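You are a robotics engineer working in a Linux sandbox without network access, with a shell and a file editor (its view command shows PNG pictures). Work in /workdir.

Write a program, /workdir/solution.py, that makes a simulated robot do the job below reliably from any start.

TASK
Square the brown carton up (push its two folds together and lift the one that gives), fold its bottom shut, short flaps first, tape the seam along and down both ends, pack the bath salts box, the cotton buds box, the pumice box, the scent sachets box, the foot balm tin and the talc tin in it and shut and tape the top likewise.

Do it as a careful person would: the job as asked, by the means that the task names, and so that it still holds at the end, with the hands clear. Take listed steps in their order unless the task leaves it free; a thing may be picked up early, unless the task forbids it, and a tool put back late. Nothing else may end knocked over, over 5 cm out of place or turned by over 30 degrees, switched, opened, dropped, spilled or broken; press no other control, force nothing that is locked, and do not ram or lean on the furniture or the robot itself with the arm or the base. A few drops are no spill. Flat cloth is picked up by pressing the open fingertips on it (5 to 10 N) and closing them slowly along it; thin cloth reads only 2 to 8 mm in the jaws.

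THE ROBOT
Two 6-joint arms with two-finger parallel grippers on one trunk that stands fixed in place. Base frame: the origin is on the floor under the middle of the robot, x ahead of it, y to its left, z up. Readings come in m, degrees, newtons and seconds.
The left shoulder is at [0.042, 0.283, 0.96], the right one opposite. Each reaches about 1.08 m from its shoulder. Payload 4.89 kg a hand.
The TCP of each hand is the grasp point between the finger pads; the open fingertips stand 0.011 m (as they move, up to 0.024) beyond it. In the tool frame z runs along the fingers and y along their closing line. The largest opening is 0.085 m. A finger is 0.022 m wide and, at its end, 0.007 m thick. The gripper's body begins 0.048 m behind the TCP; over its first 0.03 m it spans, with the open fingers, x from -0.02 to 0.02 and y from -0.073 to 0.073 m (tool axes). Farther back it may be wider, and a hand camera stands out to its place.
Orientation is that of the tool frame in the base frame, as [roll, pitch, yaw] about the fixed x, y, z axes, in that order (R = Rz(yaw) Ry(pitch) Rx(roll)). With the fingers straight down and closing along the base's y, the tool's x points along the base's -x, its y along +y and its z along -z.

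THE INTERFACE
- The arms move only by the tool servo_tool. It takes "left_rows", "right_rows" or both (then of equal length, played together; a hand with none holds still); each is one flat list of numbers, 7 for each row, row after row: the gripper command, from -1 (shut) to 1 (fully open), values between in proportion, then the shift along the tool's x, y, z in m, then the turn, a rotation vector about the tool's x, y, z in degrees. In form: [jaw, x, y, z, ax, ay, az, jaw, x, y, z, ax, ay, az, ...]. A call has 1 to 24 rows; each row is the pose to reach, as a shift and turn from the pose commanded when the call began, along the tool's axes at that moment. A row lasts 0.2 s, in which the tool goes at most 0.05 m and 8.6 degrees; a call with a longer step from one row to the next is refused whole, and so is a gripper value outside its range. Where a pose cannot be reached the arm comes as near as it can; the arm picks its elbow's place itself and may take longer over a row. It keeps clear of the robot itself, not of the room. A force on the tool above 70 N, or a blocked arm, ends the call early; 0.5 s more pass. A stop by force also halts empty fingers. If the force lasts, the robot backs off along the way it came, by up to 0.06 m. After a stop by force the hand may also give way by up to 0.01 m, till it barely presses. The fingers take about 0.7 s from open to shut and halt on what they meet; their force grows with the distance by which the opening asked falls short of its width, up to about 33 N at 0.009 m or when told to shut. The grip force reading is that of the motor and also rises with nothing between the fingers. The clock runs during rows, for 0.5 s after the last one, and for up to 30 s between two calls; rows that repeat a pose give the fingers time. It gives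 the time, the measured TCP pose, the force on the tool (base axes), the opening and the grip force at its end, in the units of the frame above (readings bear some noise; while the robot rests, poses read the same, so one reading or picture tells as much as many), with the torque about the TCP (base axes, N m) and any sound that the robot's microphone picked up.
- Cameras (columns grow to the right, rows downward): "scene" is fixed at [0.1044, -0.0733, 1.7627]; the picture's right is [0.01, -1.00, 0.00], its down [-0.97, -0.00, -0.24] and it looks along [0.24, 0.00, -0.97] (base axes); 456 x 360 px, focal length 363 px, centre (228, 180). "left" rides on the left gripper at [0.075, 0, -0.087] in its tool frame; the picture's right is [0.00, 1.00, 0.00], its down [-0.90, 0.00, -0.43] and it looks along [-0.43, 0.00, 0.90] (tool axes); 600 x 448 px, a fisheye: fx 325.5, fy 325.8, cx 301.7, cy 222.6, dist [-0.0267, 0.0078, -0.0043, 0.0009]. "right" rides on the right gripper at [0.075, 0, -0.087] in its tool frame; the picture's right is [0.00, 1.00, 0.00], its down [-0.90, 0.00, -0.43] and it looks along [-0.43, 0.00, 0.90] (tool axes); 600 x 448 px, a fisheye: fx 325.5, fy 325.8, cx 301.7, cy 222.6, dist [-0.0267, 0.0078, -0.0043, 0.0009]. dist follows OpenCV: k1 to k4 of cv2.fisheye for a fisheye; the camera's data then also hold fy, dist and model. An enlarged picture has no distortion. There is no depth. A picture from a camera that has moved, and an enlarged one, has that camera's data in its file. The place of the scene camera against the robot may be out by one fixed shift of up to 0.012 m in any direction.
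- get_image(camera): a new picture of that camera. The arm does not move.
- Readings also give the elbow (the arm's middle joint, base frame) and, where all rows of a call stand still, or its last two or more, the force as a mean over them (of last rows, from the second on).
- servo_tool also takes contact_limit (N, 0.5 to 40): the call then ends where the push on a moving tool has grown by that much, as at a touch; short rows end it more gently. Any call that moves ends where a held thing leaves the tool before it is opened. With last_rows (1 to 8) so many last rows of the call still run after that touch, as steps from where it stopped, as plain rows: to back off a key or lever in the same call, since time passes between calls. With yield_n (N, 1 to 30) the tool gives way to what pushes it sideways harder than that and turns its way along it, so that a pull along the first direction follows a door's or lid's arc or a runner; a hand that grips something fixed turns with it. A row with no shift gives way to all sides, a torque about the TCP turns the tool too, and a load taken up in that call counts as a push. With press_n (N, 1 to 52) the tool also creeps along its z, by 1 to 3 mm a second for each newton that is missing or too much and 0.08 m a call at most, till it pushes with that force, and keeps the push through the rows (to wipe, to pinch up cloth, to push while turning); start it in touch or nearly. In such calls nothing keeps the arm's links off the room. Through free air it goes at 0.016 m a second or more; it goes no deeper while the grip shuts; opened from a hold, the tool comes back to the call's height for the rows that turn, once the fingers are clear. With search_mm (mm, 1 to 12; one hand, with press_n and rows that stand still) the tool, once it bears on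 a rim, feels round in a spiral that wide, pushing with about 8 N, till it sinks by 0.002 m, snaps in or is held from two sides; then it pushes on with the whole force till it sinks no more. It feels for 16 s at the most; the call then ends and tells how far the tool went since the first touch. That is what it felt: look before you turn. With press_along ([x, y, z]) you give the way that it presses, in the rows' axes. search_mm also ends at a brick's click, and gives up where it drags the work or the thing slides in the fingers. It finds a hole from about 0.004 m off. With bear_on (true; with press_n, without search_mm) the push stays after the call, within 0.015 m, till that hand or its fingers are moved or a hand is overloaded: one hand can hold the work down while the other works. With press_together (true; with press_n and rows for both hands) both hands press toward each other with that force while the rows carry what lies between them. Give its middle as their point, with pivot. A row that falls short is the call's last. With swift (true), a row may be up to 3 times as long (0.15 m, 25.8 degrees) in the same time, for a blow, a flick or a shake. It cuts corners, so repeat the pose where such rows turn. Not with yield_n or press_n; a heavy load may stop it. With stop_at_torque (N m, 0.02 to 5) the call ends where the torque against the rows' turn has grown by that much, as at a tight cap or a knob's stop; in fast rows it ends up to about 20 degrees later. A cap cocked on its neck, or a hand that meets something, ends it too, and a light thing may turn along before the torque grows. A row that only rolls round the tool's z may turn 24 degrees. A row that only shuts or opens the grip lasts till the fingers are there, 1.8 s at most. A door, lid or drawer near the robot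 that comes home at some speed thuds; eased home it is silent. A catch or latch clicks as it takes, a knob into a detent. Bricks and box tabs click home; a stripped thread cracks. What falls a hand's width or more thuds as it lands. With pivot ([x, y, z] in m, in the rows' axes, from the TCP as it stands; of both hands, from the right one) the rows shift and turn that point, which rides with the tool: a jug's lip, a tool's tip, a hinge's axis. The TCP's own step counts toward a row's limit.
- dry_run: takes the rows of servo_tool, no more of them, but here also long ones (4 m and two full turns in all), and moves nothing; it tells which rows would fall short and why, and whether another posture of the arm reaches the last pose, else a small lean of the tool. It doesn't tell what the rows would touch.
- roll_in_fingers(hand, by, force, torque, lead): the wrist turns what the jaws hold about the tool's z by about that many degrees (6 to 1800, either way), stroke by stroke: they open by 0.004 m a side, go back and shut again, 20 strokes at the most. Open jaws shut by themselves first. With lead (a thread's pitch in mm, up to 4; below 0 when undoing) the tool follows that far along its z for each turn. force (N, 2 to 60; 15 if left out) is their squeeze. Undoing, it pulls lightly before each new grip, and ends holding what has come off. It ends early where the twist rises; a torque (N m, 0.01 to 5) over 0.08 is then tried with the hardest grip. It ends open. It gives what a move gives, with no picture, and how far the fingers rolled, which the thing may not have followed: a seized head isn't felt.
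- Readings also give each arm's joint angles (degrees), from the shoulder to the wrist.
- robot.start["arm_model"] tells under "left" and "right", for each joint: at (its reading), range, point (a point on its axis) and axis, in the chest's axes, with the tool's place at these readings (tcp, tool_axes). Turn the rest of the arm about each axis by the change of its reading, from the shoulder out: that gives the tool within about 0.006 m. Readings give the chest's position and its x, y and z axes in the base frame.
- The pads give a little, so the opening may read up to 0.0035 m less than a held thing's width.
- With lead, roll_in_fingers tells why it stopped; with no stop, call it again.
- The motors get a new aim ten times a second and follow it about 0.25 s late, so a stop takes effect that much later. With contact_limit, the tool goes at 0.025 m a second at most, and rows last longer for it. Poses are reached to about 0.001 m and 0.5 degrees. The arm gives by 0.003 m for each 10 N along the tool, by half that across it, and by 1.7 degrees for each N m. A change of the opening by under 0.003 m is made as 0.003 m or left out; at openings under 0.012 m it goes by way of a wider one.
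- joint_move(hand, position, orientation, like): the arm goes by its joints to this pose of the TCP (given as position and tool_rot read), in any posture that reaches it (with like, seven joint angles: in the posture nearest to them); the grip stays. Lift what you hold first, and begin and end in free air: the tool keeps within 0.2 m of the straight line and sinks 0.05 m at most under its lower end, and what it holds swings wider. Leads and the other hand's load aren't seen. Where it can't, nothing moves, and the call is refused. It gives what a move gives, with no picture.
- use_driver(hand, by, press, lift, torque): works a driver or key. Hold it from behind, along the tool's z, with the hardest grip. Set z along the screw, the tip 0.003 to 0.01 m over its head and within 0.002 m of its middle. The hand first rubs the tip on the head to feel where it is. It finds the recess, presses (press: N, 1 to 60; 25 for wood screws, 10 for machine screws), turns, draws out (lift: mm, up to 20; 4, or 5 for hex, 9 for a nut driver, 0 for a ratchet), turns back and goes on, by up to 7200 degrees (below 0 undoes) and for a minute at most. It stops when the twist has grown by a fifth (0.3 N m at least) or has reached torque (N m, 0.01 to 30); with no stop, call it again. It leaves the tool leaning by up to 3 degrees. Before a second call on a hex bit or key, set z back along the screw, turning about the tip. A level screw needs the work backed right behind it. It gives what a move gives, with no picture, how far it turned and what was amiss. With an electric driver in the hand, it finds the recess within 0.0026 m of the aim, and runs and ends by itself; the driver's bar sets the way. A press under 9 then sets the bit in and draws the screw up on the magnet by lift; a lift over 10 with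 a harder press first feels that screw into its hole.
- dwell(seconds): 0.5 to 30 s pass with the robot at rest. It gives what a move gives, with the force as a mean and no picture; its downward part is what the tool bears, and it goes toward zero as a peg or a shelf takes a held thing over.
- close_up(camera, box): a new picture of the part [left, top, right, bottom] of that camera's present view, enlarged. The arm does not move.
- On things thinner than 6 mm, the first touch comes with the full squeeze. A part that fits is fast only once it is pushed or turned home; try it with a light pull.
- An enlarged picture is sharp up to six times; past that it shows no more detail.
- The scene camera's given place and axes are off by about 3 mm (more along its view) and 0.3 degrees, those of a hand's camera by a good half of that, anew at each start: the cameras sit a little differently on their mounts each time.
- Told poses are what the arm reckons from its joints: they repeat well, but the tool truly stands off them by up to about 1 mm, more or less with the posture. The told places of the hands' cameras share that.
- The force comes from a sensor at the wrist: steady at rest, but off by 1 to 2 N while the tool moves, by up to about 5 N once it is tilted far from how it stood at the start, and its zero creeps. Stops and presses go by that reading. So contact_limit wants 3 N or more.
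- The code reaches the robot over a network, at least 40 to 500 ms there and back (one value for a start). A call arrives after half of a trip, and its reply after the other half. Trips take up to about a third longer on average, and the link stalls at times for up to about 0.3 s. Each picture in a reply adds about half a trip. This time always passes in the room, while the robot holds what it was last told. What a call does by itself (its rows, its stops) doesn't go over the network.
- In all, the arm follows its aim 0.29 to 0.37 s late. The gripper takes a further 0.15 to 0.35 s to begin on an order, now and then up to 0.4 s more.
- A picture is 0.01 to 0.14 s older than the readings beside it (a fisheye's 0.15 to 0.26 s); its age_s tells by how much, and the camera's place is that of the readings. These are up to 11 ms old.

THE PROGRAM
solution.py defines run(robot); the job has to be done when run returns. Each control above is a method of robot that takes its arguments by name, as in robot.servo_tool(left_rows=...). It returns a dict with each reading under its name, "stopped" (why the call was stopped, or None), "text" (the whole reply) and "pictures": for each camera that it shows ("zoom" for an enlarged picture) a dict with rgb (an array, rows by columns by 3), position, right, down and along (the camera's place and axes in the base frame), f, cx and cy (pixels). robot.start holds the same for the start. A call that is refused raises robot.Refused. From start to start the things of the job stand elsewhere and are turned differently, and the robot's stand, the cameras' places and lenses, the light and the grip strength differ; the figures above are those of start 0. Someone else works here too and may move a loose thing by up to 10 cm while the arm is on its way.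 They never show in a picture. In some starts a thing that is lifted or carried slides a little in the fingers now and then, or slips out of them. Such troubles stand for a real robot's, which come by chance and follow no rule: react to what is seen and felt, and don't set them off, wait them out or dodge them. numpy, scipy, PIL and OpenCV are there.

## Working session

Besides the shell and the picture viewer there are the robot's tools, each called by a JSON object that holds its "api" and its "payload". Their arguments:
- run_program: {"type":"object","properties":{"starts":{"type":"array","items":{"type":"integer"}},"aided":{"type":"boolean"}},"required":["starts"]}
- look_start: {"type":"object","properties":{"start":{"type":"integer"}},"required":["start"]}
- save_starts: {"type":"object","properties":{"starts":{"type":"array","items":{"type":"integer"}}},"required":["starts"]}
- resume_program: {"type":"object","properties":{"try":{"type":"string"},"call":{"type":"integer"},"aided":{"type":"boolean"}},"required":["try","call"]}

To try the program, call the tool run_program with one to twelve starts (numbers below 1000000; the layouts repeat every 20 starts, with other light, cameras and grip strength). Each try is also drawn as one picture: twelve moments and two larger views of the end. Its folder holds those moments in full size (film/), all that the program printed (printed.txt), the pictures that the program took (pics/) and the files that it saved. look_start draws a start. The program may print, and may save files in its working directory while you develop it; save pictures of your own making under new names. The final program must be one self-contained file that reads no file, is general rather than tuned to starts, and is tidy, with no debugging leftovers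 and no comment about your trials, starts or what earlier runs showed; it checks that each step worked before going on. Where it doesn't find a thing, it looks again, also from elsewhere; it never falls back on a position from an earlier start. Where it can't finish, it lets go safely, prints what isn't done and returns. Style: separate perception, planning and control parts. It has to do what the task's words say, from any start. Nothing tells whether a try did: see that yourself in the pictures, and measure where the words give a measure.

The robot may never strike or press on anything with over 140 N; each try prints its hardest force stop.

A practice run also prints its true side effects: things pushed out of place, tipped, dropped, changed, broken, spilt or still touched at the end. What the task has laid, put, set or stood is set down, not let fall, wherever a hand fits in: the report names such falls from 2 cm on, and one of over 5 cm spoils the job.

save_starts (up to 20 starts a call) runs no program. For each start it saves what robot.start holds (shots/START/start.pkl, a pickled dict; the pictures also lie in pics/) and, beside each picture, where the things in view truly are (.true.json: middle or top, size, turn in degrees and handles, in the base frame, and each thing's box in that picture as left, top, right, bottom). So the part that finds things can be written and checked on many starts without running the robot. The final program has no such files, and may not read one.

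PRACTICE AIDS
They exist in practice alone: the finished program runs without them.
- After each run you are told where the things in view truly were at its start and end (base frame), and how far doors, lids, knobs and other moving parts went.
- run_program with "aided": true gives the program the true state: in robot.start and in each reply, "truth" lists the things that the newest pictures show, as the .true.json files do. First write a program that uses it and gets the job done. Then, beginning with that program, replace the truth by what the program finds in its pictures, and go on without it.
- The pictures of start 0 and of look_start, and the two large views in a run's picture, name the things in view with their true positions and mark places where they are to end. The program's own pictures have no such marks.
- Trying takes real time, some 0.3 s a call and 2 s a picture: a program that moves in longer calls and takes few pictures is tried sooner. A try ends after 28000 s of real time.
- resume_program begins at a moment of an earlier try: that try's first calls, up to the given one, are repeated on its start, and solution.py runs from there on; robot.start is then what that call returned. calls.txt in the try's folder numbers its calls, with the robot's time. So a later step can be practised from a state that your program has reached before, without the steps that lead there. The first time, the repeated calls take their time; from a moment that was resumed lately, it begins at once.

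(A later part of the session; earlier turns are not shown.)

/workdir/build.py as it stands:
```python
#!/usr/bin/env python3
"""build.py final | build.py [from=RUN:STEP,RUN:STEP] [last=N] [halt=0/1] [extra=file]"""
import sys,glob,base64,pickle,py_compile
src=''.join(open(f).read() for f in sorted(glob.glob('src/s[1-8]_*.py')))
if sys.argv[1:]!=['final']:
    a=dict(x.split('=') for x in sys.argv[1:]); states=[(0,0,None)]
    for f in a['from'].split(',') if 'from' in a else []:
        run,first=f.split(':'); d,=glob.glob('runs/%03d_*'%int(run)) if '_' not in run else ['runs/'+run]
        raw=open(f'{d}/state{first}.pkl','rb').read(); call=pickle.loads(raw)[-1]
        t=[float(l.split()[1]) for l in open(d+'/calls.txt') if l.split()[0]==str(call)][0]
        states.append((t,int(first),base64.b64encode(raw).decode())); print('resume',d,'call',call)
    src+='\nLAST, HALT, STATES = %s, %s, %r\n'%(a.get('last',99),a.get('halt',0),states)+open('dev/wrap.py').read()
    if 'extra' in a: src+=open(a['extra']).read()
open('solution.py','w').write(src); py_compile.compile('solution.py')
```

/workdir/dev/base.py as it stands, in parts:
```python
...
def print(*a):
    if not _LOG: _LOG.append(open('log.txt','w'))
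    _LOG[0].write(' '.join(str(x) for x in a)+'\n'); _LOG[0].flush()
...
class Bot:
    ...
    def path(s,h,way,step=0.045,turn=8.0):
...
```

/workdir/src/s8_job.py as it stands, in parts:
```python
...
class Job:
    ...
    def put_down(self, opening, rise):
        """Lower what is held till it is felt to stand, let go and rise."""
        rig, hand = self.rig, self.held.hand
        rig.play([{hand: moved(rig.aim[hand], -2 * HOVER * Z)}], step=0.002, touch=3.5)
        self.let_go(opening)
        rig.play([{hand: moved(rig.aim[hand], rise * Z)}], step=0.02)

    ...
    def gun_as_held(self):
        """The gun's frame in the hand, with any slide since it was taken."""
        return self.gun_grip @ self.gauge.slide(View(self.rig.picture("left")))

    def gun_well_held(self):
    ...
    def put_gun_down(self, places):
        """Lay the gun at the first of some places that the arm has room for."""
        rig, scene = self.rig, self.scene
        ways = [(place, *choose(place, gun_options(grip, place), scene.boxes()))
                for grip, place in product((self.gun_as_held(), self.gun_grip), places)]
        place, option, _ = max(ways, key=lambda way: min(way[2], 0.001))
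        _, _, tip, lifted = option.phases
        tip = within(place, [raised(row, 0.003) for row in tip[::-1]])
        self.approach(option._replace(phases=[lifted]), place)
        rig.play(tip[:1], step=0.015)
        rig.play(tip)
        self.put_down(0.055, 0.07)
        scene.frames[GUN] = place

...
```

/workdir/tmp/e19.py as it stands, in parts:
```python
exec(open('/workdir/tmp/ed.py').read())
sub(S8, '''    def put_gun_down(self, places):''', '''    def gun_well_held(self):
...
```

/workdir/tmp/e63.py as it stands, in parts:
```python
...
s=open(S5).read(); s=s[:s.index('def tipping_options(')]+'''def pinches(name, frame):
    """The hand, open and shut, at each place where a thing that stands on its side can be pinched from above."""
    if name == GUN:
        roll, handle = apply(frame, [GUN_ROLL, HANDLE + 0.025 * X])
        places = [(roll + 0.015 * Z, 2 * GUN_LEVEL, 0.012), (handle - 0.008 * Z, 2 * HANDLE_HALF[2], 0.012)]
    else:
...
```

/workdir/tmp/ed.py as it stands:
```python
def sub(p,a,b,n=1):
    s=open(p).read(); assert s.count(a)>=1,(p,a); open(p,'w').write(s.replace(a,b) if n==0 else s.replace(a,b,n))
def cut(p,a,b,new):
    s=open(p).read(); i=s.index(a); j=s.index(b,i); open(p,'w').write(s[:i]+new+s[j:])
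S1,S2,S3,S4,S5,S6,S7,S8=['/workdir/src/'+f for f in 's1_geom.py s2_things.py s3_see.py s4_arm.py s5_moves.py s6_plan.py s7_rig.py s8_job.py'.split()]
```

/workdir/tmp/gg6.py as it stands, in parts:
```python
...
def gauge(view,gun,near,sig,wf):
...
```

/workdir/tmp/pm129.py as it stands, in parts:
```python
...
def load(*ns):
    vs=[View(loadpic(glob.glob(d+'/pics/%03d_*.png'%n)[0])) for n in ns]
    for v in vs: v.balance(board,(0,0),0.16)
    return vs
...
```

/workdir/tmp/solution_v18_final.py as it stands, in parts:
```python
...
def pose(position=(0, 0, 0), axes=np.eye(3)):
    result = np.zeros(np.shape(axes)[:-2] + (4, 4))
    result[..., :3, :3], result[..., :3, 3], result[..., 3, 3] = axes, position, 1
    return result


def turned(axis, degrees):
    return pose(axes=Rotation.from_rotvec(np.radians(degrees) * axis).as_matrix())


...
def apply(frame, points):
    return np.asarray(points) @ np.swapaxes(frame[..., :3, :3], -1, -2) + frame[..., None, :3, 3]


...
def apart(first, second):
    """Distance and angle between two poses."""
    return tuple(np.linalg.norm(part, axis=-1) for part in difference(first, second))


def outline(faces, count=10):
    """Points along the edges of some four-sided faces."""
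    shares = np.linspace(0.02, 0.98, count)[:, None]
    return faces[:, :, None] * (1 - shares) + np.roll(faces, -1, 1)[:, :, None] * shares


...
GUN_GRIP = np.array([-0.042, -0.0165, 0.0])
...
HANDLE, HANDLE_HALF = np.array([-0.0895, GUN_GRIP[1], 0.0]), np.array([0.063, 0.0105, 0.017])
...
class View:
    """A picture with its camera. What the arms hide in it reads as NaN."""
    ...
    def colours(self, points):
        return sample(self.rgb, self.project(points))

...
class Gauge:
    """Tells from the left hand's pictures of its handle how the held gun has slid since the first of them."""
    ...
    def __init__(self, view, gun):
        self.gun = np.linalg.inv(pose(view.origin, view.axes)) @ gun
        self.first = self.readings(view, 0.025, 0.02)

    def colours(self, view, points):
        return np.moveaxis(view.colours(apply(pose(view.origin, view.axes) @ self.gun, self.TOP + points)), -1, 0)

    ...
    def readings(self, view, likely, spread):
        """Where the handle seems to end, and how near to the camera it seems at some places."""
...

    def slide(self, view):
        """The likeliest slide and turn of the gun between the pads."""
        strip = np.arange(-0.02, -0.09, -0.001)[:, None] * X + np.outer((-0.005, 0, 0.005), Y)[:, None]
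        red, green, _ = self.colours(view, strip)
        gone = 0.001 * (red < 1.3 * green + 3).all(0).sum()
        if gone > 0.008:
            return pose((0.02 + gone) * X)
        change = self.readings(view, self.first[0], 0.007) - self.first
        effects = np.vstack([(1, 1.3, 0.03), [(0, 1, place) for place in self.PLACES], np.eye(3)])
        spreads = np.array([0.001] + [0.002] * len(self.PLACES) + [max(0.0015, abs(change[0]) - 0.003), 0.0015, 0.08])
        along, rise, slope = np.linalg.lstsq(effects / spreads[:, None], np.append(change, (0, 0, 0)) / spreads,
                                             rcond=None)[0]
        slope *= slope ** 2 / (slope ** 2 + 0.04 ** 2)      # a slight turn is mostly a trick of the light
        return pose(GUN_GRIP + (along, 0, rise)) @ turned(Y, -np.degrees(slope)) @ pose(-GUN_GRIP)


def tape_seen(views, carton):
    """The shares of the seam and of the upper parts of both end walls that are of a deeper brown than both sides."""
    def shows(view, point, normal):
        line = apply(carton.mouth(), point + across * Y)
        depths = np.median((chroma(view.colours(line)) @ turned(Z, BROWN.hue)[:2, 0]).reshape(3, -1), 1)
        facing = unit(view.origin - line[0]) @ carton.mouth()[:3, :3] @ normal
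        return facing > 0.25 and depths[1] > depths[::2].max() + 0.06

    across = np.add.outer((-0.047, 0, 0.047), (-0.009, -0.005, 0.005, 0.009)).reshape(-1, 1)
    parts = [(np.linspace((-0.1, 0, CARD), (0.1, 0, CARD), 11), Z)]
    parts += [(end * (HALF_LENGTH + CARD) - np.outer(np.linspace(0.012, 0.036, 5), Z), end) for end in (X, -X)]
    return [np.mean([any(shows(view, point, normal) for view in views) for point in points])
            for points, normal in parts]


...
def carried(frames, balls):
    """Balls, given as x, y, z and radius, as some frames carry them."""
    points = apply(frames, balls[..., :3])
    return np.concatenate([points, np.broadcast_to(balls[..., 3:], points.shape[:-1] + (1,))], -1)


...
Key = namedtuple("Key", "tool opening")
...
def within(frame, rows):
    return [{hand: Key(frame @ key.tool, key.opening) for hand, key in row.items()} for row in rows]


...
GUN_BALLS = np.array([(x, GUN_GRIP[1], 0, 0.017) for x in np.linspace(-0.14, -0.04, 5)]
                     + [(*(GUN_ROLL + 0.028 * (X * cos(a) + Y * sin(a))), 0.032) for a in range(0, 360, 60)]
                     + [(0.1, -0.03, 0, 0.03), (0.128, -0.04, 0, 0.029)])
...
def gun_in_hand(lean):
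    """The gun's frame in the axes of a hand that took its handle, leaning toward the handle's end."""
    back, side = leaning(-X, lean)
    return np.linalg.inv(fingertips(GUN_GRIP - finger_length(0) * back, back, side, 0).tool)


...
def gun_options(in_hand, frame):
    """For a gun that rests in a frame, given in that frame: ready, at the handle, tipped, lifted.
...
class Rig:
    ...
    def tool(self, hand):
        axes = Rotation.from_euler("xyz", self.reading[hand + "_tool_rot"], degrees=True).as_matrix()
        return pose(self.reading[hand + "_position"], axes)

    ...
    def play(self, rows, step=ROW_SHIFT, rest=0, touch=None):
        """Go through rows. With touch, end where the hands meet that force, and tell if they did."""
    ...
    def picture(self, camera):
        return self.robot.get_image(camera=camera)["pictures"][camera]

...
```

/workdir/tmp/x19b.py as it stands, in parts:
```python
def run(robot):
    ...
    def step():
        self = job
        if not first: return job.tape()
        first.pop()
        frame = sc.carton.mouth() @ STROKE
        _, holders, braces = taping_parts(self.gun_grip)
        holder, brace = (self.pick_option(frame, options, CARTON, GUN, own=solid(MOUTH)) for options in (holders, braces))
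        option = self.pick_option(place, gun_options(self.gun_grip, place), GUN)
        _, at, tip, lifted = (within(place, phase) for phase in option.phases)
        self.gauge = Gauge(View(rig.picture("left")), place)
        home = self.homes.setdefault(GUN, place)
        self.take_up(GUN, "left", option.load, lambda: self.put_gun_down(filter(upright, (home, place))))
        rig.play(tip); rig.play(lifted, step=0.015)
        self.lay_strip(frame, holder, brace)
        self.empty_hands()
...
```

View /workdir/tmp/m.png

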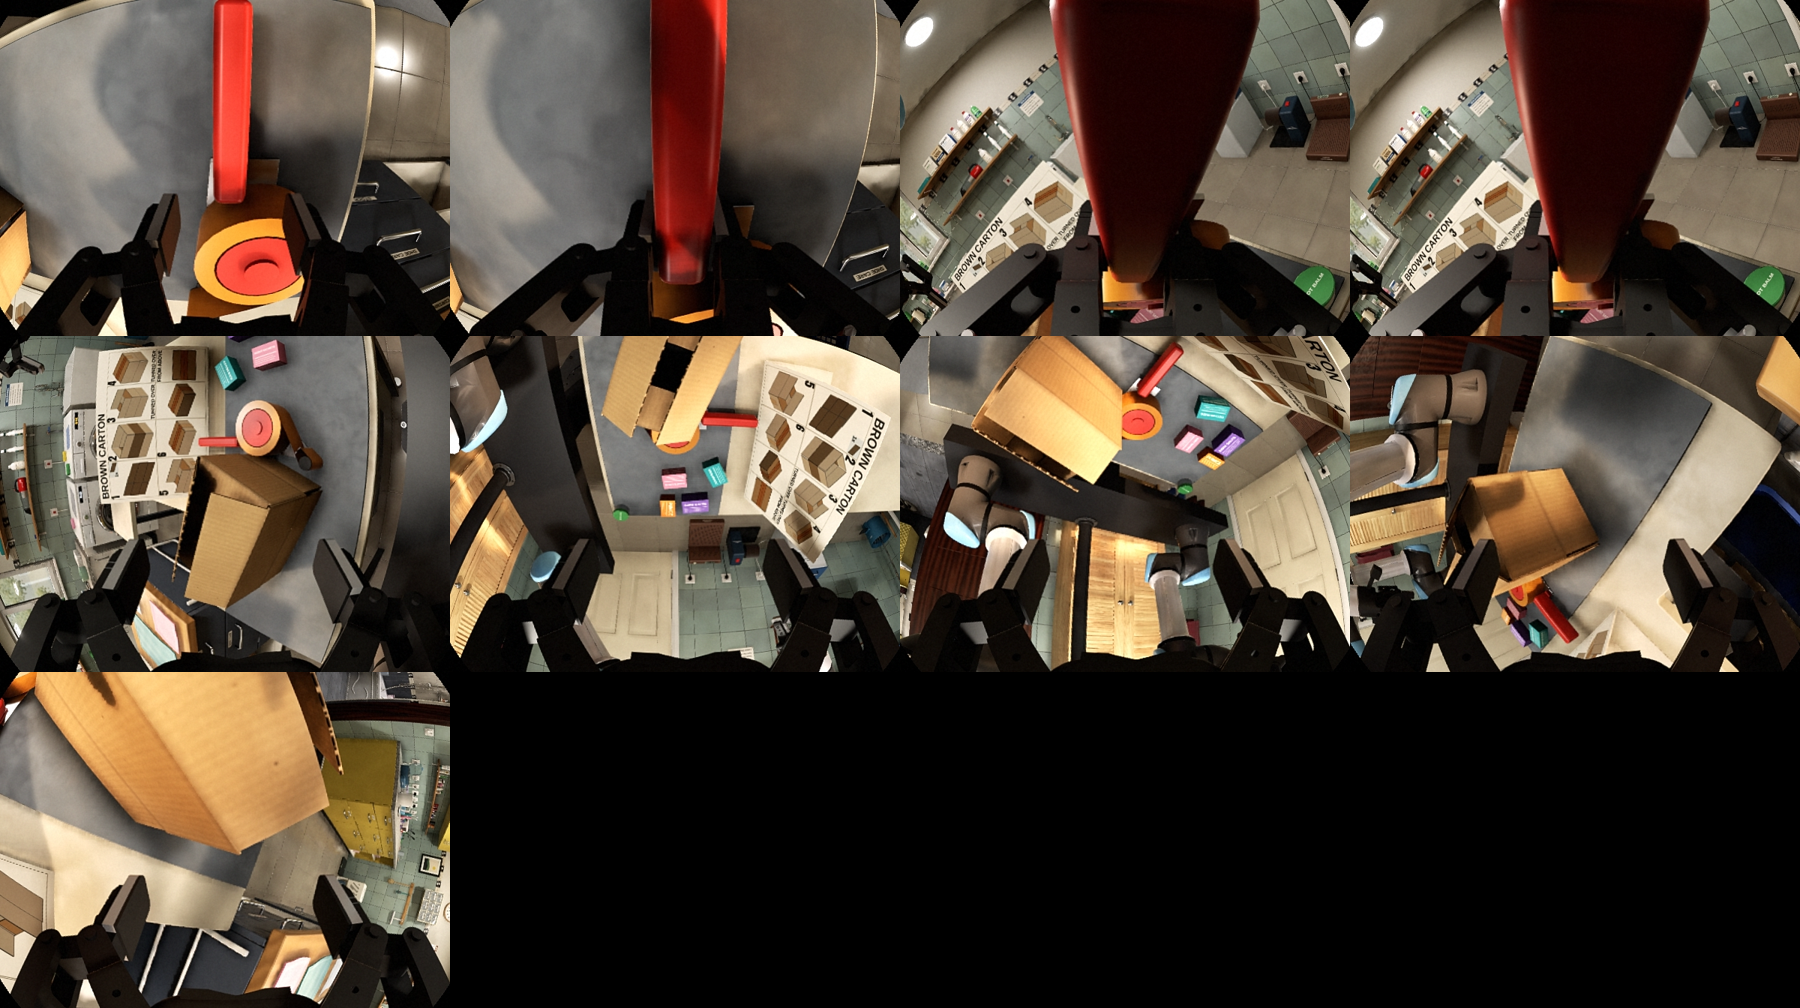

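```bash
cd /workdir && cat > tmp/e19b.py <<'EOF'
exec(open('/workdir/tmp/ed.py').read())
cut(S3, '''    def slide(self, view):''', '''

def tape_seen''', '''    def is_red(self, view, points):
        red, green, _ = self.colours(view, points)
        return red > 1.8 * green + 3

    def rough_turn(self, view):
        """The turn between the pads that best fits the handle's outline."""
        def fit(turn):
            lines = np.arange(-0.02, -0.07, -0.002)[:, None] * X + np.outer((-9, 9, -13, 13), 0.001 * Y)[:, None]
            return self.is_red(view, apply(turned(Y, turn), self.TOP - GUN_GRIP + lines) + GUN_GRIP - self.TOP).mean(1) @ (1, 1, -1, -1)

        return max(sorted(range(-40, 41, 2), key=abs), key=fit)

    def slide(self, view):
        """The likeliest slide and turn of the gun between the pads."""
        strip = np.arange(-0.02, -0.09, -0.001)[:, None] * X + np.outer((-0.005, 0, 0.005), Y)[:, None]
        red, green, _ = self.colours(view, strip)
        gone = 0.001 * (red < 1.3 * green + 3).all(0).sum()
        if gone > 0.008:
            return pose((0.02 + gone) * X)
        change = self.readings(view, self.first[0], 0.007) - self.first
        effects = np.vstack([(1, 1.3, 0.03), [(0, 1, place) for place in self.PLACES], np.eye(3)])
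        spreads = np.array([0.001] + [0.002] * len(self.PLACES) + [max(0.0015, abs(change[0]) - 0.003), 0.0015, 0.08])
        along, rise, slope = np.linalg.lstsq(effects / spreads[:, None], np.append(change, (0, 0, 0)) / spreads,
                                             rcond=None)[0]
        slope *= slope ** 2 / (slope ** 2 + 0.04 ** 2)      # a slight turn is mostly a trick of the light
        return pose(GUN_GRIP + (along, 0, rise)) @ turned(Y, -np.degrees(slope)) @ pose(-GUN_GRIP)
''')
EOF
python3 tmp/e19b.py; cat > tmp/g19b.py <<'EOF'
import pickle, glob, json, os, numpy as np
from PIL import Image
from collections import Counter
ns={}
exec(''.join(open(f).read() for f in sorted(glob.glob('src/s[1-8]_*.py'))),ns)
v=pickle.load(open('runs/083_start132/v0001.pkl','rb'))
place=v['frames'][ns['GUN']]
g=ns['Gauge'](ns['View'](v['picture']),place)
print('camera in gun', np.linalg.inv(g.gun)[:3,3]-ns['GUN_GRIP'])
if not os.path.exists('tmp/gpics.json'):
    fs=[]
    for f in sorted(glob.glob('runs/*/pics/*_left.png')):
        a=np.array(Image.open(f).convert('RGB')).astype(float)
        b=a[240:330,300:335]
        if (b[...,0]>1.6*b[...,1]+3).mean()>0.7: fs.append(f)
    json.dump(fs,open('tmp/gpics.json','w'))
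fs=json.load(open('tmp/gpics.json')); print(len(fs))
C=Counter(); odd=[]
for f in fs:
    p=dict(v['picture']); j=json.load(open(f[:-3]+'json'))
    for k in ('f','fy','cx','cy','dist'): p[k]=j[k]
    p['rgb']=np.array(Image.open(f).convert('RGB'))
    t=g.rough_turn(ns['View'](p)); C[t]+=1
    if abs(t)>8: odd.append((f,t))
print(sorted(C.items())); print(odd[:40])
if odd:
    from PIL import ImageDraw
    ims=[Image.open(f).resize((300,224)) for f,_ in odd[:24]]
    m=Image.new('RGB',(1800,224*((len(ims)+5)//6)))
    for i,im in enumerate(ims):
        ImageDraw.Draw(im).text((4,4),'%s %d'%(odd[i][0][5:],odd[i][1]),fill=(255,255,0)); m.paste(im,((i%6)*300,(i//6)*224))
    m.save('tmp/m.png')
EOF
python3 tmp/g19b.py; sed -n 222,231p src/s5_moves.py; grep -n "def plan_gun_grip" -A14 src/s6_plan.py
```

```text
camera in gun [-0.07524144 -0.00027676  0.08639965]
471
[(-40, 57), (-38, 14), (-36, 3), (-34, 4), (-32, 3), (-28, 2), (-26, 1), (-18, 4), (-16, 6), (-14, 3), (-12, 7), (-10, 12), (-8, 20), (-6, 13), (-4, 36), (-2, 36), (0, 152), (2, 22), (4, 18), (6, 9), (8, 2), (12, 2), (14, 9), (16, 5), (18, 7), (20, 3), (24, 1), (28, 4), (30, 1), (32, 3), (34, 3), (36, 4), (38, 4), (40, 1)]
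[('runs/070_start98/pics/537_left.png', -40), ('runs/070_start98/pics/570_left.png', 36), ('runs/070_start98/pics/641_left.png', -40), ('runs/071_start108/pics/112_left.png', -40), ('runs/071_start108/pics/178_left.png', 14), ('runs/071_start108/pics/384_left.png', -38), ('runs/071_start109/pics/160_left.png', -40), ('runs/071_start110/pics/114_left.png', -38), ('runs/071_start110/pics/215_left.png', 36), ('runs/071_start110/pics/381_left.png', -40), ('runs/071_start110/pics/475_left.png', -40), ('runs/071_start110/pics/485_left.png', -16), ('runs/071_start111/pics/108_left.png', -40), ('runs/071_start111/pics/212_left.png', 32), ('runs/071_start111/pics/365_left.png', 32), ('runs/071_start111/pics/455_left.png', 28), ('runs/071_start111/pics/468_left.png', -38), ('runs/071_start112/pics/132_left.png', 28), ('runs/071_start112/pics/436_left.png', 28), ('runs/071_start113/pics/130_left.png', -40), ('runs/071_start113/pics/256_left.png', -16), ('runs/071_start113/pics/293_left.png', -38), ('runs/071_start113/pics/596_left.png', -40), ('runs/071_start114/pics/106_left.png', 16), ('runs/071_start114/pics/375_left.png', -40), ('runs/071_start115/pics/128_left.png', -40), ('runs/071_start115/pics/239_left.png', 38), ('runs/071_start115/pics/408_left.png', -40), ('runs/071_start116/pics/113_left.png', -40), ('runs/071_start116/pics/388_left.png', -38), ('runs/071_start117/pics/107_left.png', -38), ('runs/071_start117/pics/393_left.png', -38), ('runs/071_start118/pics/108_left.png', -40), ('runs/071_start118/pics/215_left.png', 38), ('runs/071_start118/pics/384_left.png', -40), ('runs/071_start119/pics/108_left.png', -40), ('runs/071_start119/pics/166_left.png', -10), ('runs/071_start119/pics/373_left.png', -40), ('runs/071_start119/pics/431_left.png', -10), ('runs/072_start113/pics/133_left.png',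 -32)]
SECOND_WALL = stages((0, WALL_AT, WALL_TOP, END_SLOPE), (2, WALL_AT, -LEG, END_SLOPE))
TEARING = stages((0, WALL_AT + 0.005, -LEG, END_SLOPE), (4, WALL_AT + 0.03, -LEG, 135), (5, WALL_AT + 0.08, 0.03, 125))


def gun_in_hand(lean):
    """The gun's frame in the axes of a hand that took its handle, leaning toward the handle's end."""
    back, side = leaning(-X, lean)
    return np.linalg.inv(fingertips(GUN_GRIP - finger_length(0) * back, back, side, 0).tool)


180:def plan_gun_grip(places, boxes):
181-    """The gun's frame in a hand that takes it as upright as its reach to some places allows, and the clearance."""
182-    grips = [gun_in_hand(lean) for lean in (0, 8, 14, 17, 20)]
183-    rooms = [min(ENOUGH, *(choose(place, gun_options(grip, place), boxes)[1] for place in places)) for grip in grips]
184-    return grips[np.argmax(rooms)], max(rooms)
185-
186-
187-def plan_packing(name, good, carton, packed, boxes):
188-    """The options for picking a good and for placing it, with one grip, and their clearance."""
189-    ways, plans = list(product(range(0, 360, 20 if GOODS[name].round else 180), (0.02, 0.014, 0.009))), []
190-    for hand in HANDS:
191-        places = place_options(name, hand, packed)
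192-        for place, place_room in zip(places, clearance([carton.frame()], places, boxes, solid(pose()))[0]):
193-            picks = [pick_option(hand, place.style, *way) for way in ways]
194-            for pick, (_, spare), room in zip(picks, ways, clearance([good], picks, boxes + [carton.box()])[0]):
```

```bash
cd /workdir && cat > tmp/g19b.py <<'EOF'
import pickle, glob, json, os, numpy as np
from PIL import Image
from collections import Counter
ns={}
exec(''.join(open(f).read() for f in sorted(glob.glob('src/s[1-8]_*.py'))),ns)
globals().update({k:ns[k] for k in 'View Gauge pose gun_in_hand apart Rotation apply GUN_GRIP'.split()})
def load(f):
    p=json.load(open(f[:-3]+'json')); p['rgb']=np.array(Image.open(f).convert('RGB')); return View(p)
red=set(json.load(open('tmp/gpics.json')))
ax=Rotation.from_matrix(np.column_stack([(0,1,0),(-0.903,0,-0.43),(-0.43,0,0.903)])).as_matrix()
cam=pose(np.array([0.075,0,-0.087]),ax)
C=Counter(); odd=[]; L=Counter()
for d in sorted(glob.glob('runs/*/pics')):
    g=None
    for f in sorted(glob.glob(d+'/*_left.png')):
        if f not in red: g=None; continue
        v=load(f); tool=pose(v.origin,v.axes)@np.linalg.inv(cam)
        if tool[2,3]<0.795:
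            tilt=np.degrees(np.arccos(-tool[2,2])); lean=min((0,8,14,17,20),key=lambda l:abs(l-tilt)); L[lean]+=1
            g=Gauge(v,tool@gun_in_hand(lean))
        elif tool[2,2]<-0.9: g=None
        if g:
            t=g.rough_turn(v); C[t]+=1; s=g.slide(v)
            if abs(t)>8 or np.greater(apart(np.eye(4),s),(0.012,6)).any(): odd.append((f,t,'%.0f %.0f'%(apart(np.eye(4),s)[0]*1e3,apart(np.eye(4),s)[1])))
print(L,sorted(C.items())); print(odd[:40])
if odd:
    from PIL import ImageDraw
    ims=[Image.open(o[0]).resize((300,224)) for o in odd[:24]]
    m=Image.new('RGB',(1800,224*((len(ims)+5)//6)))
    for i,im in enumerate(ims):
        ImageDraw.Draw(im).text((4,4),'%s %d %s'%(odd[i][0][5:],*odd[i][1:]),fill=(255,255,0)); m.paste(im,((i%6)*300,(i//6)*224))
    m.save('tmp/m.png')
EOF
python3 tmp/g19b.py
```

```text
Counter({0: 90, 14: 2, 8: 1}) [(-30, 1), (-28, 1), (-20, 2), (-18, 1), (-16, 2), (-14, 2), (-12, 6), (-10, 9), (-8, 10), (-6, 20), (-4, 22), (-2, 48), (0, 173), (2, 12), (4, 8), (6, 2), (8, 4), (10, 3), (12, 2), (14, 1), (16, 5), (18, 7), (20, 2), (22, 7), (36, 1)]
[('runs/070_start98/pics/650_left.png', -10, '1 0'), ('runs/070_start98/pics/652_left.png', -10, '1 0'), ('runs/071_start108/pics/117_left.png', 10, '0 0'), ('runs/071_start119/pics/166_left.png', -12, '0 0'), ('runs/074_start122/pics/440_left.png', -10, '1 0'), ('runs/074_start123/pics/246_left.png', -16, '1 0'), ('runs/074_start123/pics/534_left.png', -16, '1 0'), ('runs/074_start125/pics/177_left.png', -10, '0 0'), ('runs/074_start125/pics/489_left.png', -14, '0 0'), ('runs/074_start126/pics/124_left.png', -12, '2 4'), ('runs/074_start126/pics/126_left.png', -12, '2 4'), ('runs/074_start126/pics/419_left.png', -12, '2 4'), ('runs/074_start126/pics/421_left.png', -12, '2 4'), ('runs/074_start127/pics/210_left.png',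 -10, '2 2'), ('runs/074_start127/pics/509_left.png', -10, '2 2'), ('runs/074_start127/pics/511_left.png', -10, '2 2'), ('runs/074_start130/pics/404_left.png', -10, '1 2'), ('runs/074_start131/pics/121_left.png', -10, '1 0'), ('runs/077_start132/pics/139_left.png', 22, '0 0'), ('runs/077_start132/pics/146_left.png', 36, '4 8'), ('runs/077_start132/pics/147_left.png', 10, '3 6'), ('runs/077_start132/pics/280_left.png', 16, '0 0'), ('runs/077_start132/pics/283_left.png', 14, '0 0'), ('runs/077_start132/pics/322_left.png', -14, '0 0'), ('runs/077_start132/pics/329_left.png', 18, '1 0'), ('runs/077_start132/pics/331_left.png', 18, '1 0'), ('runs/077_start132/pics/381_left.png', 22, '0 0'), ('runs/077_start137/pics/410_left.png', -30, '0 0'), ('runs/077_start140/pics/214_left.png', 10, '1 1'), ('runs/077_start141/pics/404_left.png', -12, '0 0'), ('runs/080_start132/pics/142_left.png', 22, '0 0'), ('runs/080_start132/pics/143_left.png', 22, '0 0'), ('runs/080_start132/pics/145_left.png', 16, '1 0'), ('runs/080_start132/pics/147_left.png', 16, '1 1'), ('runs/081_start132/pics/139_left.png', -18, '0 0'), ('runs/081_start132/pics/143_left.png', 18, '1 0'), ('runs/081_start132/pics/149_left.png', 18, '0 0'), ('runs/081_start132/pics/151_left.png', 18, '0 0'), ('runs/081_start132/pics/201_left.png', 22, '0 0'), ('runs/081_start137/pics/142_left.png', -28, '0 0')]
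```

View /workdir/tmp/m.png

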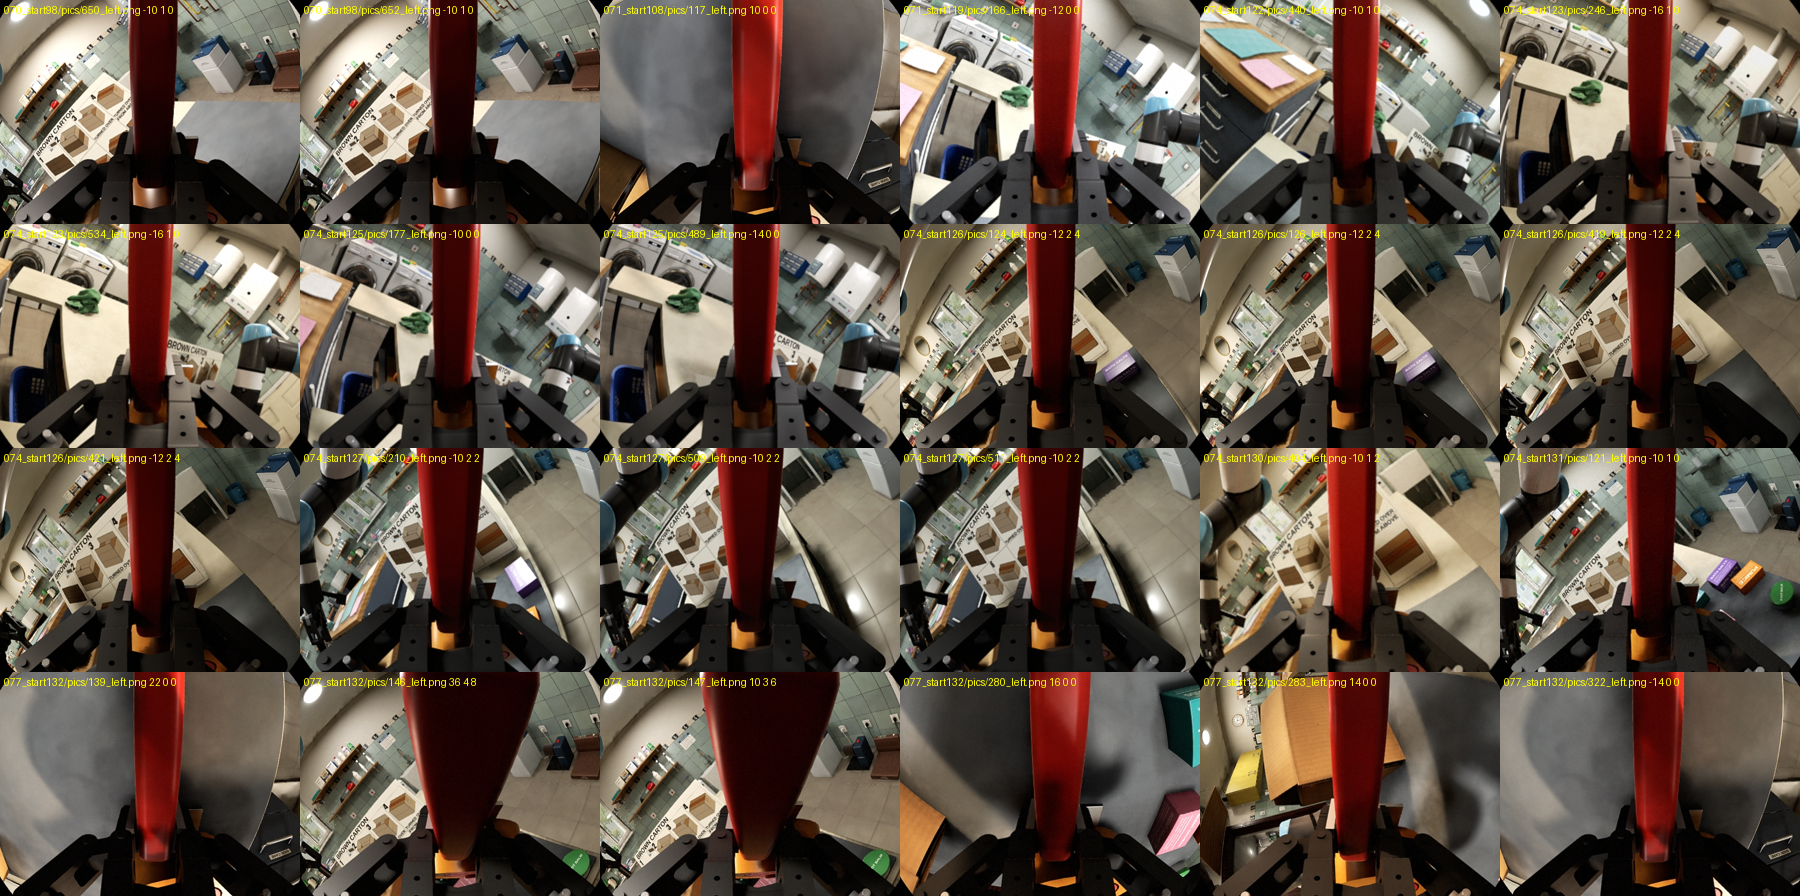

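```bash
cd /workdir && cat > tmp/e19c.py <<'EOF'
exec(open('/workdir/tmp/ed.py').read())
cut(S3, '''    def is_red(self''', '''    def slide(self''', '''    def swing(self, view):
        """By about how many degrees the handle has swung toward the camera, from how wide it seems."""
        red, green, _ = self.colours(view, self.PLACES[:, None, None] * X + np.arange(-0.04, 0.04, 0.0002)[:, None] * Y)
        growth = np.maximum(0.0001 * (red > 1.8 * green + 3).sum(-1) / HANDLE_HALF[1], 1)
        camera = np.linalg.inv(self.gun)[:3, 3] - self.TOP
        x, _, z = (camera + (self.PLACES[:, None] * X - camera) / growth[:, None]).T
        return np.degrees(np.median(np.arctan2(z, -x)))

''')
EOF
python3 tmp/e19c.py; sed -i 's/t=g.rough_turn(v)/t=int(round(g.swing(v)))/' tmp/g19b.py; python3 tmp/g19b.py
```

```text
Counter({0: 90, 14: 2, 8: 1}) [(0, 162), (1, 53), (2, 54), (3, 43), (4, 25), (5, 3), (6, 2), (7, 4), (9, 2), (31, 1), (32, 2)]
[('runs/074_start124/pics/175_left.png', 9, '1 4'), ('runs/077_start132/pics/146_left.png', 32, '4 8'), ('runs/077_start132/pics/147_left.png', 32, '3 6'), ('runs/077_start140/pics/181_left.png', 9, '1 2'), ('runs/080_start132/pics/147_left.png', 31, '1 1')]
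```

```bash
cd /workdir && cat > tmp/e19d.py <<'EOF'
exec(open('/workdir/tmp/ed.py').read())
sub(S3, "        self.first = self.readings(view, 0.025, 0.02)\n", "        self.first, self.first_swing = self.readings(view, 0.025, 0.02), self.swing(view)\n")
sub(S3, '''        strip = np.arange(-0.02, -0.09, -0.001)''', '''        swing = self.swing(view) - self.first_swing
        if swing > 12:      # beyond the range of the readings
            return pose(GUN_GRIP) @ turned(Y, swing) @ pose(-GUN_GRIP)
        strip = np.arange(-0.02, -0.09, -0.001)''')
sub(S8, '''        """The gun's frame in the hand, with any slide since it was taken."""
        return self.gun_grip @ self.gauge.slide(View(self.rig.picture("left")))
''', '''        """The gun's frame in the hand, with any slide since it was taken; routes allow for it from now on."""
        in_hand = self.gun_grip @ self.gauge.slide(View(self.rig.picture("left")))
        self.rig.loads["left"] = carried(in_hand, GUN_BALLS)
        return in_hand
''')
EOF
python3 tmp/e19d.py; python3 - <<'EOF'
s=open('/workdir/tmp/x19b.py').read()
s=s.replace("        rig.play(tip); rig.play(lifted, step=0.015)\n","""        grips = [self.gun_grip @ pose(GUN_GRIP) @ turned(Y, a) @ pose(-GUN_GRIP) for a in np.linspace(0, 28, 8)]
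        rig.play([{"left": Key(place @ np.linalg.inv(g), 0.0)} for g in grips])
        _, _, tip2, lifted2 = (within(place, phase) for phase in gun_options(grips[-1], place)[0].phases)
        rig.play(tip2); rig.play(lifted2 + lifted, step=0.015)
""")
open('/workdir/tmp/x19d.py','w').write(s)
EOF
./build.py from=081_start132:5 extra=tmp/x19d.py; grep -n "class Router" -A95 src/s6_plan.py
```

```text
resume runs/081_start132 call 87
240:class Router:
241-    """Finds a free way between two postures of both arms, each given as 2 x 6 joint angles.
242-
243-    With on_edge, the left hand stays near level, as the gun in it must. With a board, loads stay over it.
244-    """
245-
246-    def __init__(self, start, goal, openings, loads, on_edge, boxes, board=None):
247-        self.ends, self.boxes, self.board = np.array([start, goal]), boxes, board
248-        self.openings, self.loads, self.on_edge = openings, loads, on_edge
249-        if not np.isfinite(self.ends).all():
250-            raise Setback("a pose is out of the arms' reach")
251-        self.at_ends, self.wanted = self.gaps(self.ends), PLENTY
252-
253-    def gaps(self, postures):
254-        """For each posture, each arm's clearance from itself, the things and the board, then that between the arms."""
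255-        arms = [Arm(hand, postures[:, i], self.openings[hand], self.loads[hand]) for i, hand in enumerate(HANDS)]
256-        gaps = [gap for arm in arms for gap in (arm.own_room(), box_gap(arm.balls, self.boxes), level_room(arm.balls))]
257-        if self.on_edge:
258-            gaps[0] = np.minimum(gaps[0], PLENTY + 0.3 * (cos(GUN_TIP - 3) - np.abs(arms[0].tools[:, 2, 2])))
259-        for i, load in enumerate(self.loads[hand] for hand in HANDS):
260-            if load is not None and self.board is not None:
261-                middle = apply(np.linalg.inv(self.board) @ arms[i].tools, load[:, :3]).mean(1)
262-                inside = (BOARD_HALF + 0.015 - np.abs(middle[:, :2])).min(-1)
263-                gaps[3 * i + 2] = np.minimum(gaps[3 * i + 2], 0.3 * inside)
264-        return np.column_stack(gaps + [arms[0].gap(arms[1])])
265-
266-    def free(self, postures):
267-        """Near the ends, hardly more clearance is asked for than there is at the ends themselves."""
268-        away = span(postures[:, None], self.ends)
269-        away = np.concatenate([np.repeat(away, 3, -1), away.max(-1, keepdims=True)], -1)
270-        needed = np.minimum(self.wanted, (self.at_ends - 0.003 + 5 * self.wanted * away).min(1))
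271-        return (self.gaps(postures) > needed).all(-1)
272-
273-    @staticmethod
274-    def line(first, second, step=0.02):
275-        return np.linspace(first, second, int(span(first, second).max() / step) + 2)[1:]
276-
277-    def advance(self, first, second):
278-        """The farthest free posture on the line toward second, and whether that is second itself."""
279-        line = self.line(first, second)
280-        count = np.argmin(np.append(self.free(line), False))
281-        return (second, True) if count == len(line) else (line[count - 2] if count > 1 else first, False)
282-
283-    def route(self):
284-        """Grow a tree of ways from either end till they meet; then cut the corners."""
285-        random, trees = np.random.default_rng(0), [[[end]] for end in self.ends]
286-        spread = np.array([1, 1, 1, 2, 2, 2]) * (span(*self.ends) > 0)[:, None]
287-        target = self.ends[0]
288-        for attempt in range(1500):
289-            self.wanted, chains = np.interp(attempt, (100, 600), (PLENTY, ENOUGH)), []
290-            for tree in trees if attempt % 2 == 0 else trees[::-1]:
291-                chain = min(tree, key=lambda known: span(known[-1], target).sum())
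292-                target, met = self.advance(chain[-1], target)
293-                chains.append(chain + [target])
294-                tree.append(chains[-1])
295-            if met:
296-                first, second = chains[::1 - 2 * (attempt % 2)]
297-                return self.shortened(first + second[::-1], random)
298-            target = self.ends[0] + random.random() * (self.ends[1] - self.ends[0])
299-            target += random.normal(size=(2, 6)) * spread * random.uniform(3, 35)
300-            target = np.clip(target, JOINT_LOW, JOINT_HIGH)
301-        if self.board is None:
302-            raise Setback("there is no free way for the arms")
303-        return Router(*self.ends, self.openings, self.loads, self.on_edge, self.boxes).route()
304-
305-    def shortened(self, corners, random):
306-        path = np.concatenate([corners[:1]] + [self.line(*pair) for pair in zip(corners, corners[1:])])
307-        for _ in range(40 * (len(corners) > 5)):
308-            first, last = np.sort(random.integers(-len(path) // 4, len(path) * 5 // 4, 2).clip(0, len(path) - 1))
309-            line = self.line(path[first], path[last])
310-            if len(line) < last - first and self.free(line).all():
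311-                path = np.concatenate([path[:first + 1], line, path[last + 1:]])
312-        return path
313-
314-
```

{"api": "resume_program", "payload": {"try": "077_start132", "call": 113, "aided": true}}

```text
start 132: the program ran to its end; ended at 568 s after 107 calls; force stops 1, the hardest at 70 N; side effects: none; picture: runs/085_start132/film.png
truly, at the start (base frame, m): brown carton middle [0.395, 0.26, 0.75], turned -90.0 degrees; bath salts box middle [0.492, -0.158, 0.766], turned 6.0 degrees; brown carton inside top [0.35, 0.26, 0.826], turned -90.0 degrees; cotton buds box middle [0.542, -0.045, 0.764], turned 117.0 degrees; pumice box middle [0.41, -0.175, 0.762], turned -90.0 degrees; scent sachets box middle [0.431, -0.065, 0.763], turned -176.0 degrees; foot balm tin middle [0.26, -0.204, 0.763], turned -101.0 degrees; talc tin middle [0.266, -0.063, 0.767], turned 35.0 degrees; brown carton left top flap middle [0.48, 0.295, 0.756], turned to 0.0 degrees (shut 90.0, open 0.0); carton leaflet middle [0.736, 0.058, 0.873], turned -88.0 degrees; red tape gun middle [0.407, 0.522, 0.777], turned -2.0 degrees; brown carton front top flap middle [0.484, 0.26, 0.75], turned to 0.0 degrees (shut 90.0, open 0.0); brown carton right top flap middle [0.48, 0.075, 0.752], turned to -0.0 degrees (shut 90.0, open 0.0); brown carton back top flap middle [0.484, 0.11, 0.759], turned to 0.0 degrees (shut 90.0, open 0.0); brown carton right wall middle [0.395, 0.075, 0.752], turned to 2.0 degrees (shut 90.0, open 0.0); brown carton left wall middle [0.395, 0.295, 0.756], turned to 2.0 degrees (shut 90.0, open 0.0)
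truly, at the end (base frame, m): brown carton middle [0.371, 0.155, 0.874], turned -120.0 degrees; bath salts box middle [0.492, -0.158, 0.766], turned 6.0 degrees; brown carton inside top [0.437, 0.116, 0.919], turned -120.0 degrees; cotton buds box middle [0.542, -0.045, 0.764], turned 117.0 degrees; pumice box middle [0.41, -0.175, 0.762], turned -90.0 degrees; scent sachets box middle [0.431, -0.065, 0.763], turned -176.0 degrees; foot balm tin middle [0.26, -0.204, 0.763], turned -101.0 degrees; talc tin middle [0.266, -0.063, 0.767], turned 35.0 degrees; red tape gun middle [0.411, 0.525, 0.777], turned -2.0 degrees
truly, parts that move: brown carton left top flap turns from 90 (shut) to 0 (open) degrees: 0 at the start, 0 to 0 on the way, 0 at the end; brown carton front top flap turns from 90 (shut) to 0 (open) degrees: 0 at the start, 0 to 1.2 on the way, 0.2 at the end; brown carton right top flap turns from 90 (shut) to 0 (open) degrees: -0 at the start, -0 to -0 on the way, -0 at the end; brown carton back top flap turns from 90 (shut) to 0 (open) degrees: 0 at the start, -0.2 to 0.7 on the way, 0.7 at the end; brown carton right wall turns from 90 (shut) to 0 (open) degrees: 2 at the start, 2 to 89.9 on the way, 89.9 at the end; brown carton left wall turns from 90 (shut) to 0 (open) degrees: 2 at the start, 2 to 89.9 on the way, 89.9 at the end; brown carton left bottom flap turns from 90 (shut) to 0 (open) degrees: 86.9 at the start, 86.9 to 90 on the way, 90 at the end; brown carton front bottom flap turns from 90 (shut) to 0 (open) degrees: 49.9 at the start, 49.9 to 90.3 on the way, 90.2 at the end
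```

```bash
cd /workdir && grep -v "find_carton\|near sup\|search sup\|ROLLER\|lay_strip/" runs/085_start132/log.txt | head -50 | cut -c1-190
```

```text
0 0 place [407.7 522.7 776.9] 0.9999984769132877
2 311   MSG left hand out of reach, approached as far as the arm can: row 5 (row 5: the arm would meet the robot's body; short by 0.0 m and 6.0 degrees)
2 311 step l z776 e0.0 F[ 0.8  0.9 -0.5] T[-1.9  3.9 -0.1] o22.1 g32
2 311 SETBACK <run_path>.OutOfReach: out of reach ['step', 'play', 'play']
3 315 get_clear/get_clear/back_off l z857 e1.1 F[ 0.7  1.  -4.3] T[-2.   3.9 -0.2] o22.1 g32
4 315 gauge du 0.0 dw -57.7 true du 1.1 dw -76.4
6 320 empty_hands/put_gun_down l z839 e4.8 F[-5.6  0.3 15.9] T[-6.6 -7.9 -2.4] o22.3 g32
7 325   MSG stopped in row 16 (left hand): the force on the tool passed its limit at 70 N (the readings are from after the stop); the commanded pose is now the measured one
7 325 empty_hands/put_gun_down l z782 e0.0 F[ 0.6  1.4 -1.8] T[-1.1  4.6  0.3] o22.1 g32
7 325 SETBACK <run_path>.Setback: stopped in row 16 (left hand): the force on the tool passed its limit at 70 N (the readings are from after the stop); the commanded pose is now the measured
8 327 get_clear/get_clear/back_off l z862 e0.6 F[ 0.8  0.6 -4.7] T[-1.6  4.1 -0.2] o22.1 g32
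9 327 gauge du -1.9 dw -0.3 true du 0.6 dw -7.1
11 333 empty_hands/put_gun_down l z836 e0.4 F[ 0.8  1.1 -5.3] T[-2.6  4.  -0.6] o22.1 g32
12 338 empty_hands/put_gun_down l z783 e0.9 F[ 0.2  1.2 -1.9] T[-3.2  0.1 -0.1] o22.1 g32
13 339   MSG stopped in row 3 (left hand): the force on the tool changed by as much as was asked; the commanded pose now lies on the row's line, as far along as the tool got
13 339 empty_hands/put_gun_down/put_down l z782 e0.0 F[ 0.3  1.6 -2.6] T[-3.1  0.4  0.5] o22.1 g32
14 341 empty_hands/put_gun_down/put_down/let_go/grip l z782 e0.2 F[ 0.9  1.2 -0.3] T[-1.7  1.5  0.1] o54.7 g0
15 343 empty_hands/put_gun_down/put_down l z853 e0.8 F[ 0.7  1.1 -0.9] T[-1.8  1.4  0. ] o54.7 g0
32 380 step/tape/take_gun l z807 e0.5 F[0.7 1.1 0.1] T[-1.7  1.   0.2] o55.2 g0
33 382 step/tape/take_gun l z776 e0.7 F[0.6 1.2 0.1] T[-1.8  0.8  0.1] o55.2 g0
34 384 step/tape/take_gun/grip l z776 e0.9 F[0.5 1.  0.1] T[-1.2  0.2  0.2] o22.1 g32
35 384 gauge du 0.0 dw 0.0 true du -0.5 dw 0.7
36 388 step/tape/take_gun l z832 e0.5 F[ 0.7  0.7 -5.7] T[-3.   3.9 -0.5] o22.1 g32
37 390 step/tape/take_gun l z901 e0.9 F[ 0.7  1.  -6. ] T[-3.9  4.  -0.6] o22.1 g32
38 390 gauge du -0.0 dw 0.7 true du 0.3 dw -3.9
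40 406   route ok crossing ['left'] [-0.1 -0.2  0.2  0.4 -0.1 -0.2 -0.   0.   0.1  0.1  0.  -0.1]
41 406 gauge du -0.9 dw -4.8 true du -3.8 dw -8.7
87 523   MSG heard: snap
89 526 gauge du -0.6 dw -4.7 true du -3.1 dw -5.3
92 538   route ok crossing ['left'] [ 0.3  0.2 -0.2  0.   0.3  0.7  0.  -0.1  0.  -0.1  0.1  0. ]
93 540 step/tape/empty_hands/put_gun_down l z836 e0.8 F[ 0.6  0.3 -4.9] T[-1.8  3.8 -0.4] o22.1 g32
94 544 step/tape/empty_hands/put_gun_down l z782 e1.7 F[ 0.7  0.1 -0.9] T[-2.5 -0.6 -0.5] o22.1 g32
95 545   MSG stopped in row 6 (left hand): the force on the tool changed by as much as was asked; the commanded pose now lies on the row's line, as far along as the tool got
95 545 step/tape/empty_hands/put_gun_down/put_down l z776 e0.0 F[ 1.8  0.3 -1.8] T[-0.5  2.6 -0.1] o22.1 g32
96 548 empty_hands/put_gun_down/put_down/let_go/grip l z776 e0.2 F[1.  0.5 0.7] T[-0.8  1.5  0.1] o55.7 g0
97 549 step/tape/empty_hands/put_gun_down/put_down l z846 e0.9 F[ 1.   0.6 -0.4] T[-0.9  1.5  0. ] o55.7 g0
103 559 tape_seen [1.0, 1.0, 1.0] (0.0s)
103 559 result None
107 567 result None
```

```bash
cd /workdir && cat > tmp/e19e.py <<'EOF'
exec(open('/workdir/tmp/ed.py').read())
sub(S8, '''        rig.play(tip[:1], step=0.015)
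        rig.play(tip)
        self.put_down(0.055, 0.07)''', '''        rig.play(tip[:len(tip) // 2], step=0.015)
        rig.play(tip[len(tip) // 2:], touch=25)
        self.put_down(0.055, 0.07)''')
EOF
python3 tmp/e19e.py; ./build.py from=081_start132:5 extra=tmp/x19d.py; grep -n "def play" -A42 src/s7_rig.py
```

```text
resume runs/081_start132 call 87
74:    def play(self, rows, step=ROW_SHIFT, rest=0, touch=None):
75-        """Go through rows. With touch, end where the hands meet that force, and tell if they did."""
76-        limits = {"contact_limit": touch} if touch else {}
77-        waiting = self.paced(rows, step, rest)
78-        while waiting:
79-            sent, waiting = waiting[:ROWS_A_CALL], waiting[ROWS_A_CALL:]
80-            stop = self.send(sent, **limits)
81-            if not stop:
82-                continue
83-            lost = re.search(r"row (\d+) \((\w+) hand\): the held thing left", stop)
84-            if lost and self.loads[lost[2]] is None:        # a hand that only pressed on something left it
85-                waiting = self.paced(sent[int(lost[1]) - 1:] + waiting, step, 0)
86-            elif touch and "changed" in stop:
87-                return True
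88-            else:
89-                raise (OutOfReach if "out of reach" in self.reading["text"] else Setback)(stop)
90-        return False
91-
92-    def grip(self, hand, opening):
93-        self.play([{hand: moved(self.aim[hand], opening=opening)}], rest=3)
94-
95-    def bear(self, hand, force):
96-        """Press down with a hand and leave it pressing; force is as the wrist reads it."""
97-        along = (self.aim[hand].tool[:3, :3].T @ -Z).tolist()
98-        self.send([{hand: self.aim[hand]}] * 12, press_n=float(force), press_along=along, bear_on=True)
99-        self.settle(hand)
100-
101-    def back_off(self, hand, shift):
102-        """Take a hand out of touch; empty fingers open a little as they go."""
103-        self.settle(hand)
104-        opening = min(self.aim[hand].opening + 0.005 * (self.loads[hand] is None), MOST_OPEN)
105-        loose = moved(self.aim[hand], opening=opening)
106-        self.play([{hand: loose}] * 2 + [{hand: moved(loose, shift)}], step=0.02, rest=2)
107-        self.settle(hand)
108-
109-    def travel(self, goals, boxes, openings=None, board=None):
110-        """Go through free air to joint angles; a hand that holds something keeps its grip."""
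111-        openings = {hand: key.opening if self.loads[hand] is not None else (openings or {}).get(hand, key.opening)
112-                    for hand, key in self.aim.items()}
113-        widths = {hand: max(openings[hand], self.opening(hand)) for hand in HANDS}
114-        for _ in range(5):
115-            start = np.array([self.joints(hand) for hand in HANDS])
116-            goal = np.array([goals.get(hand, self.joints(hand)) for hand in HANDS])
```

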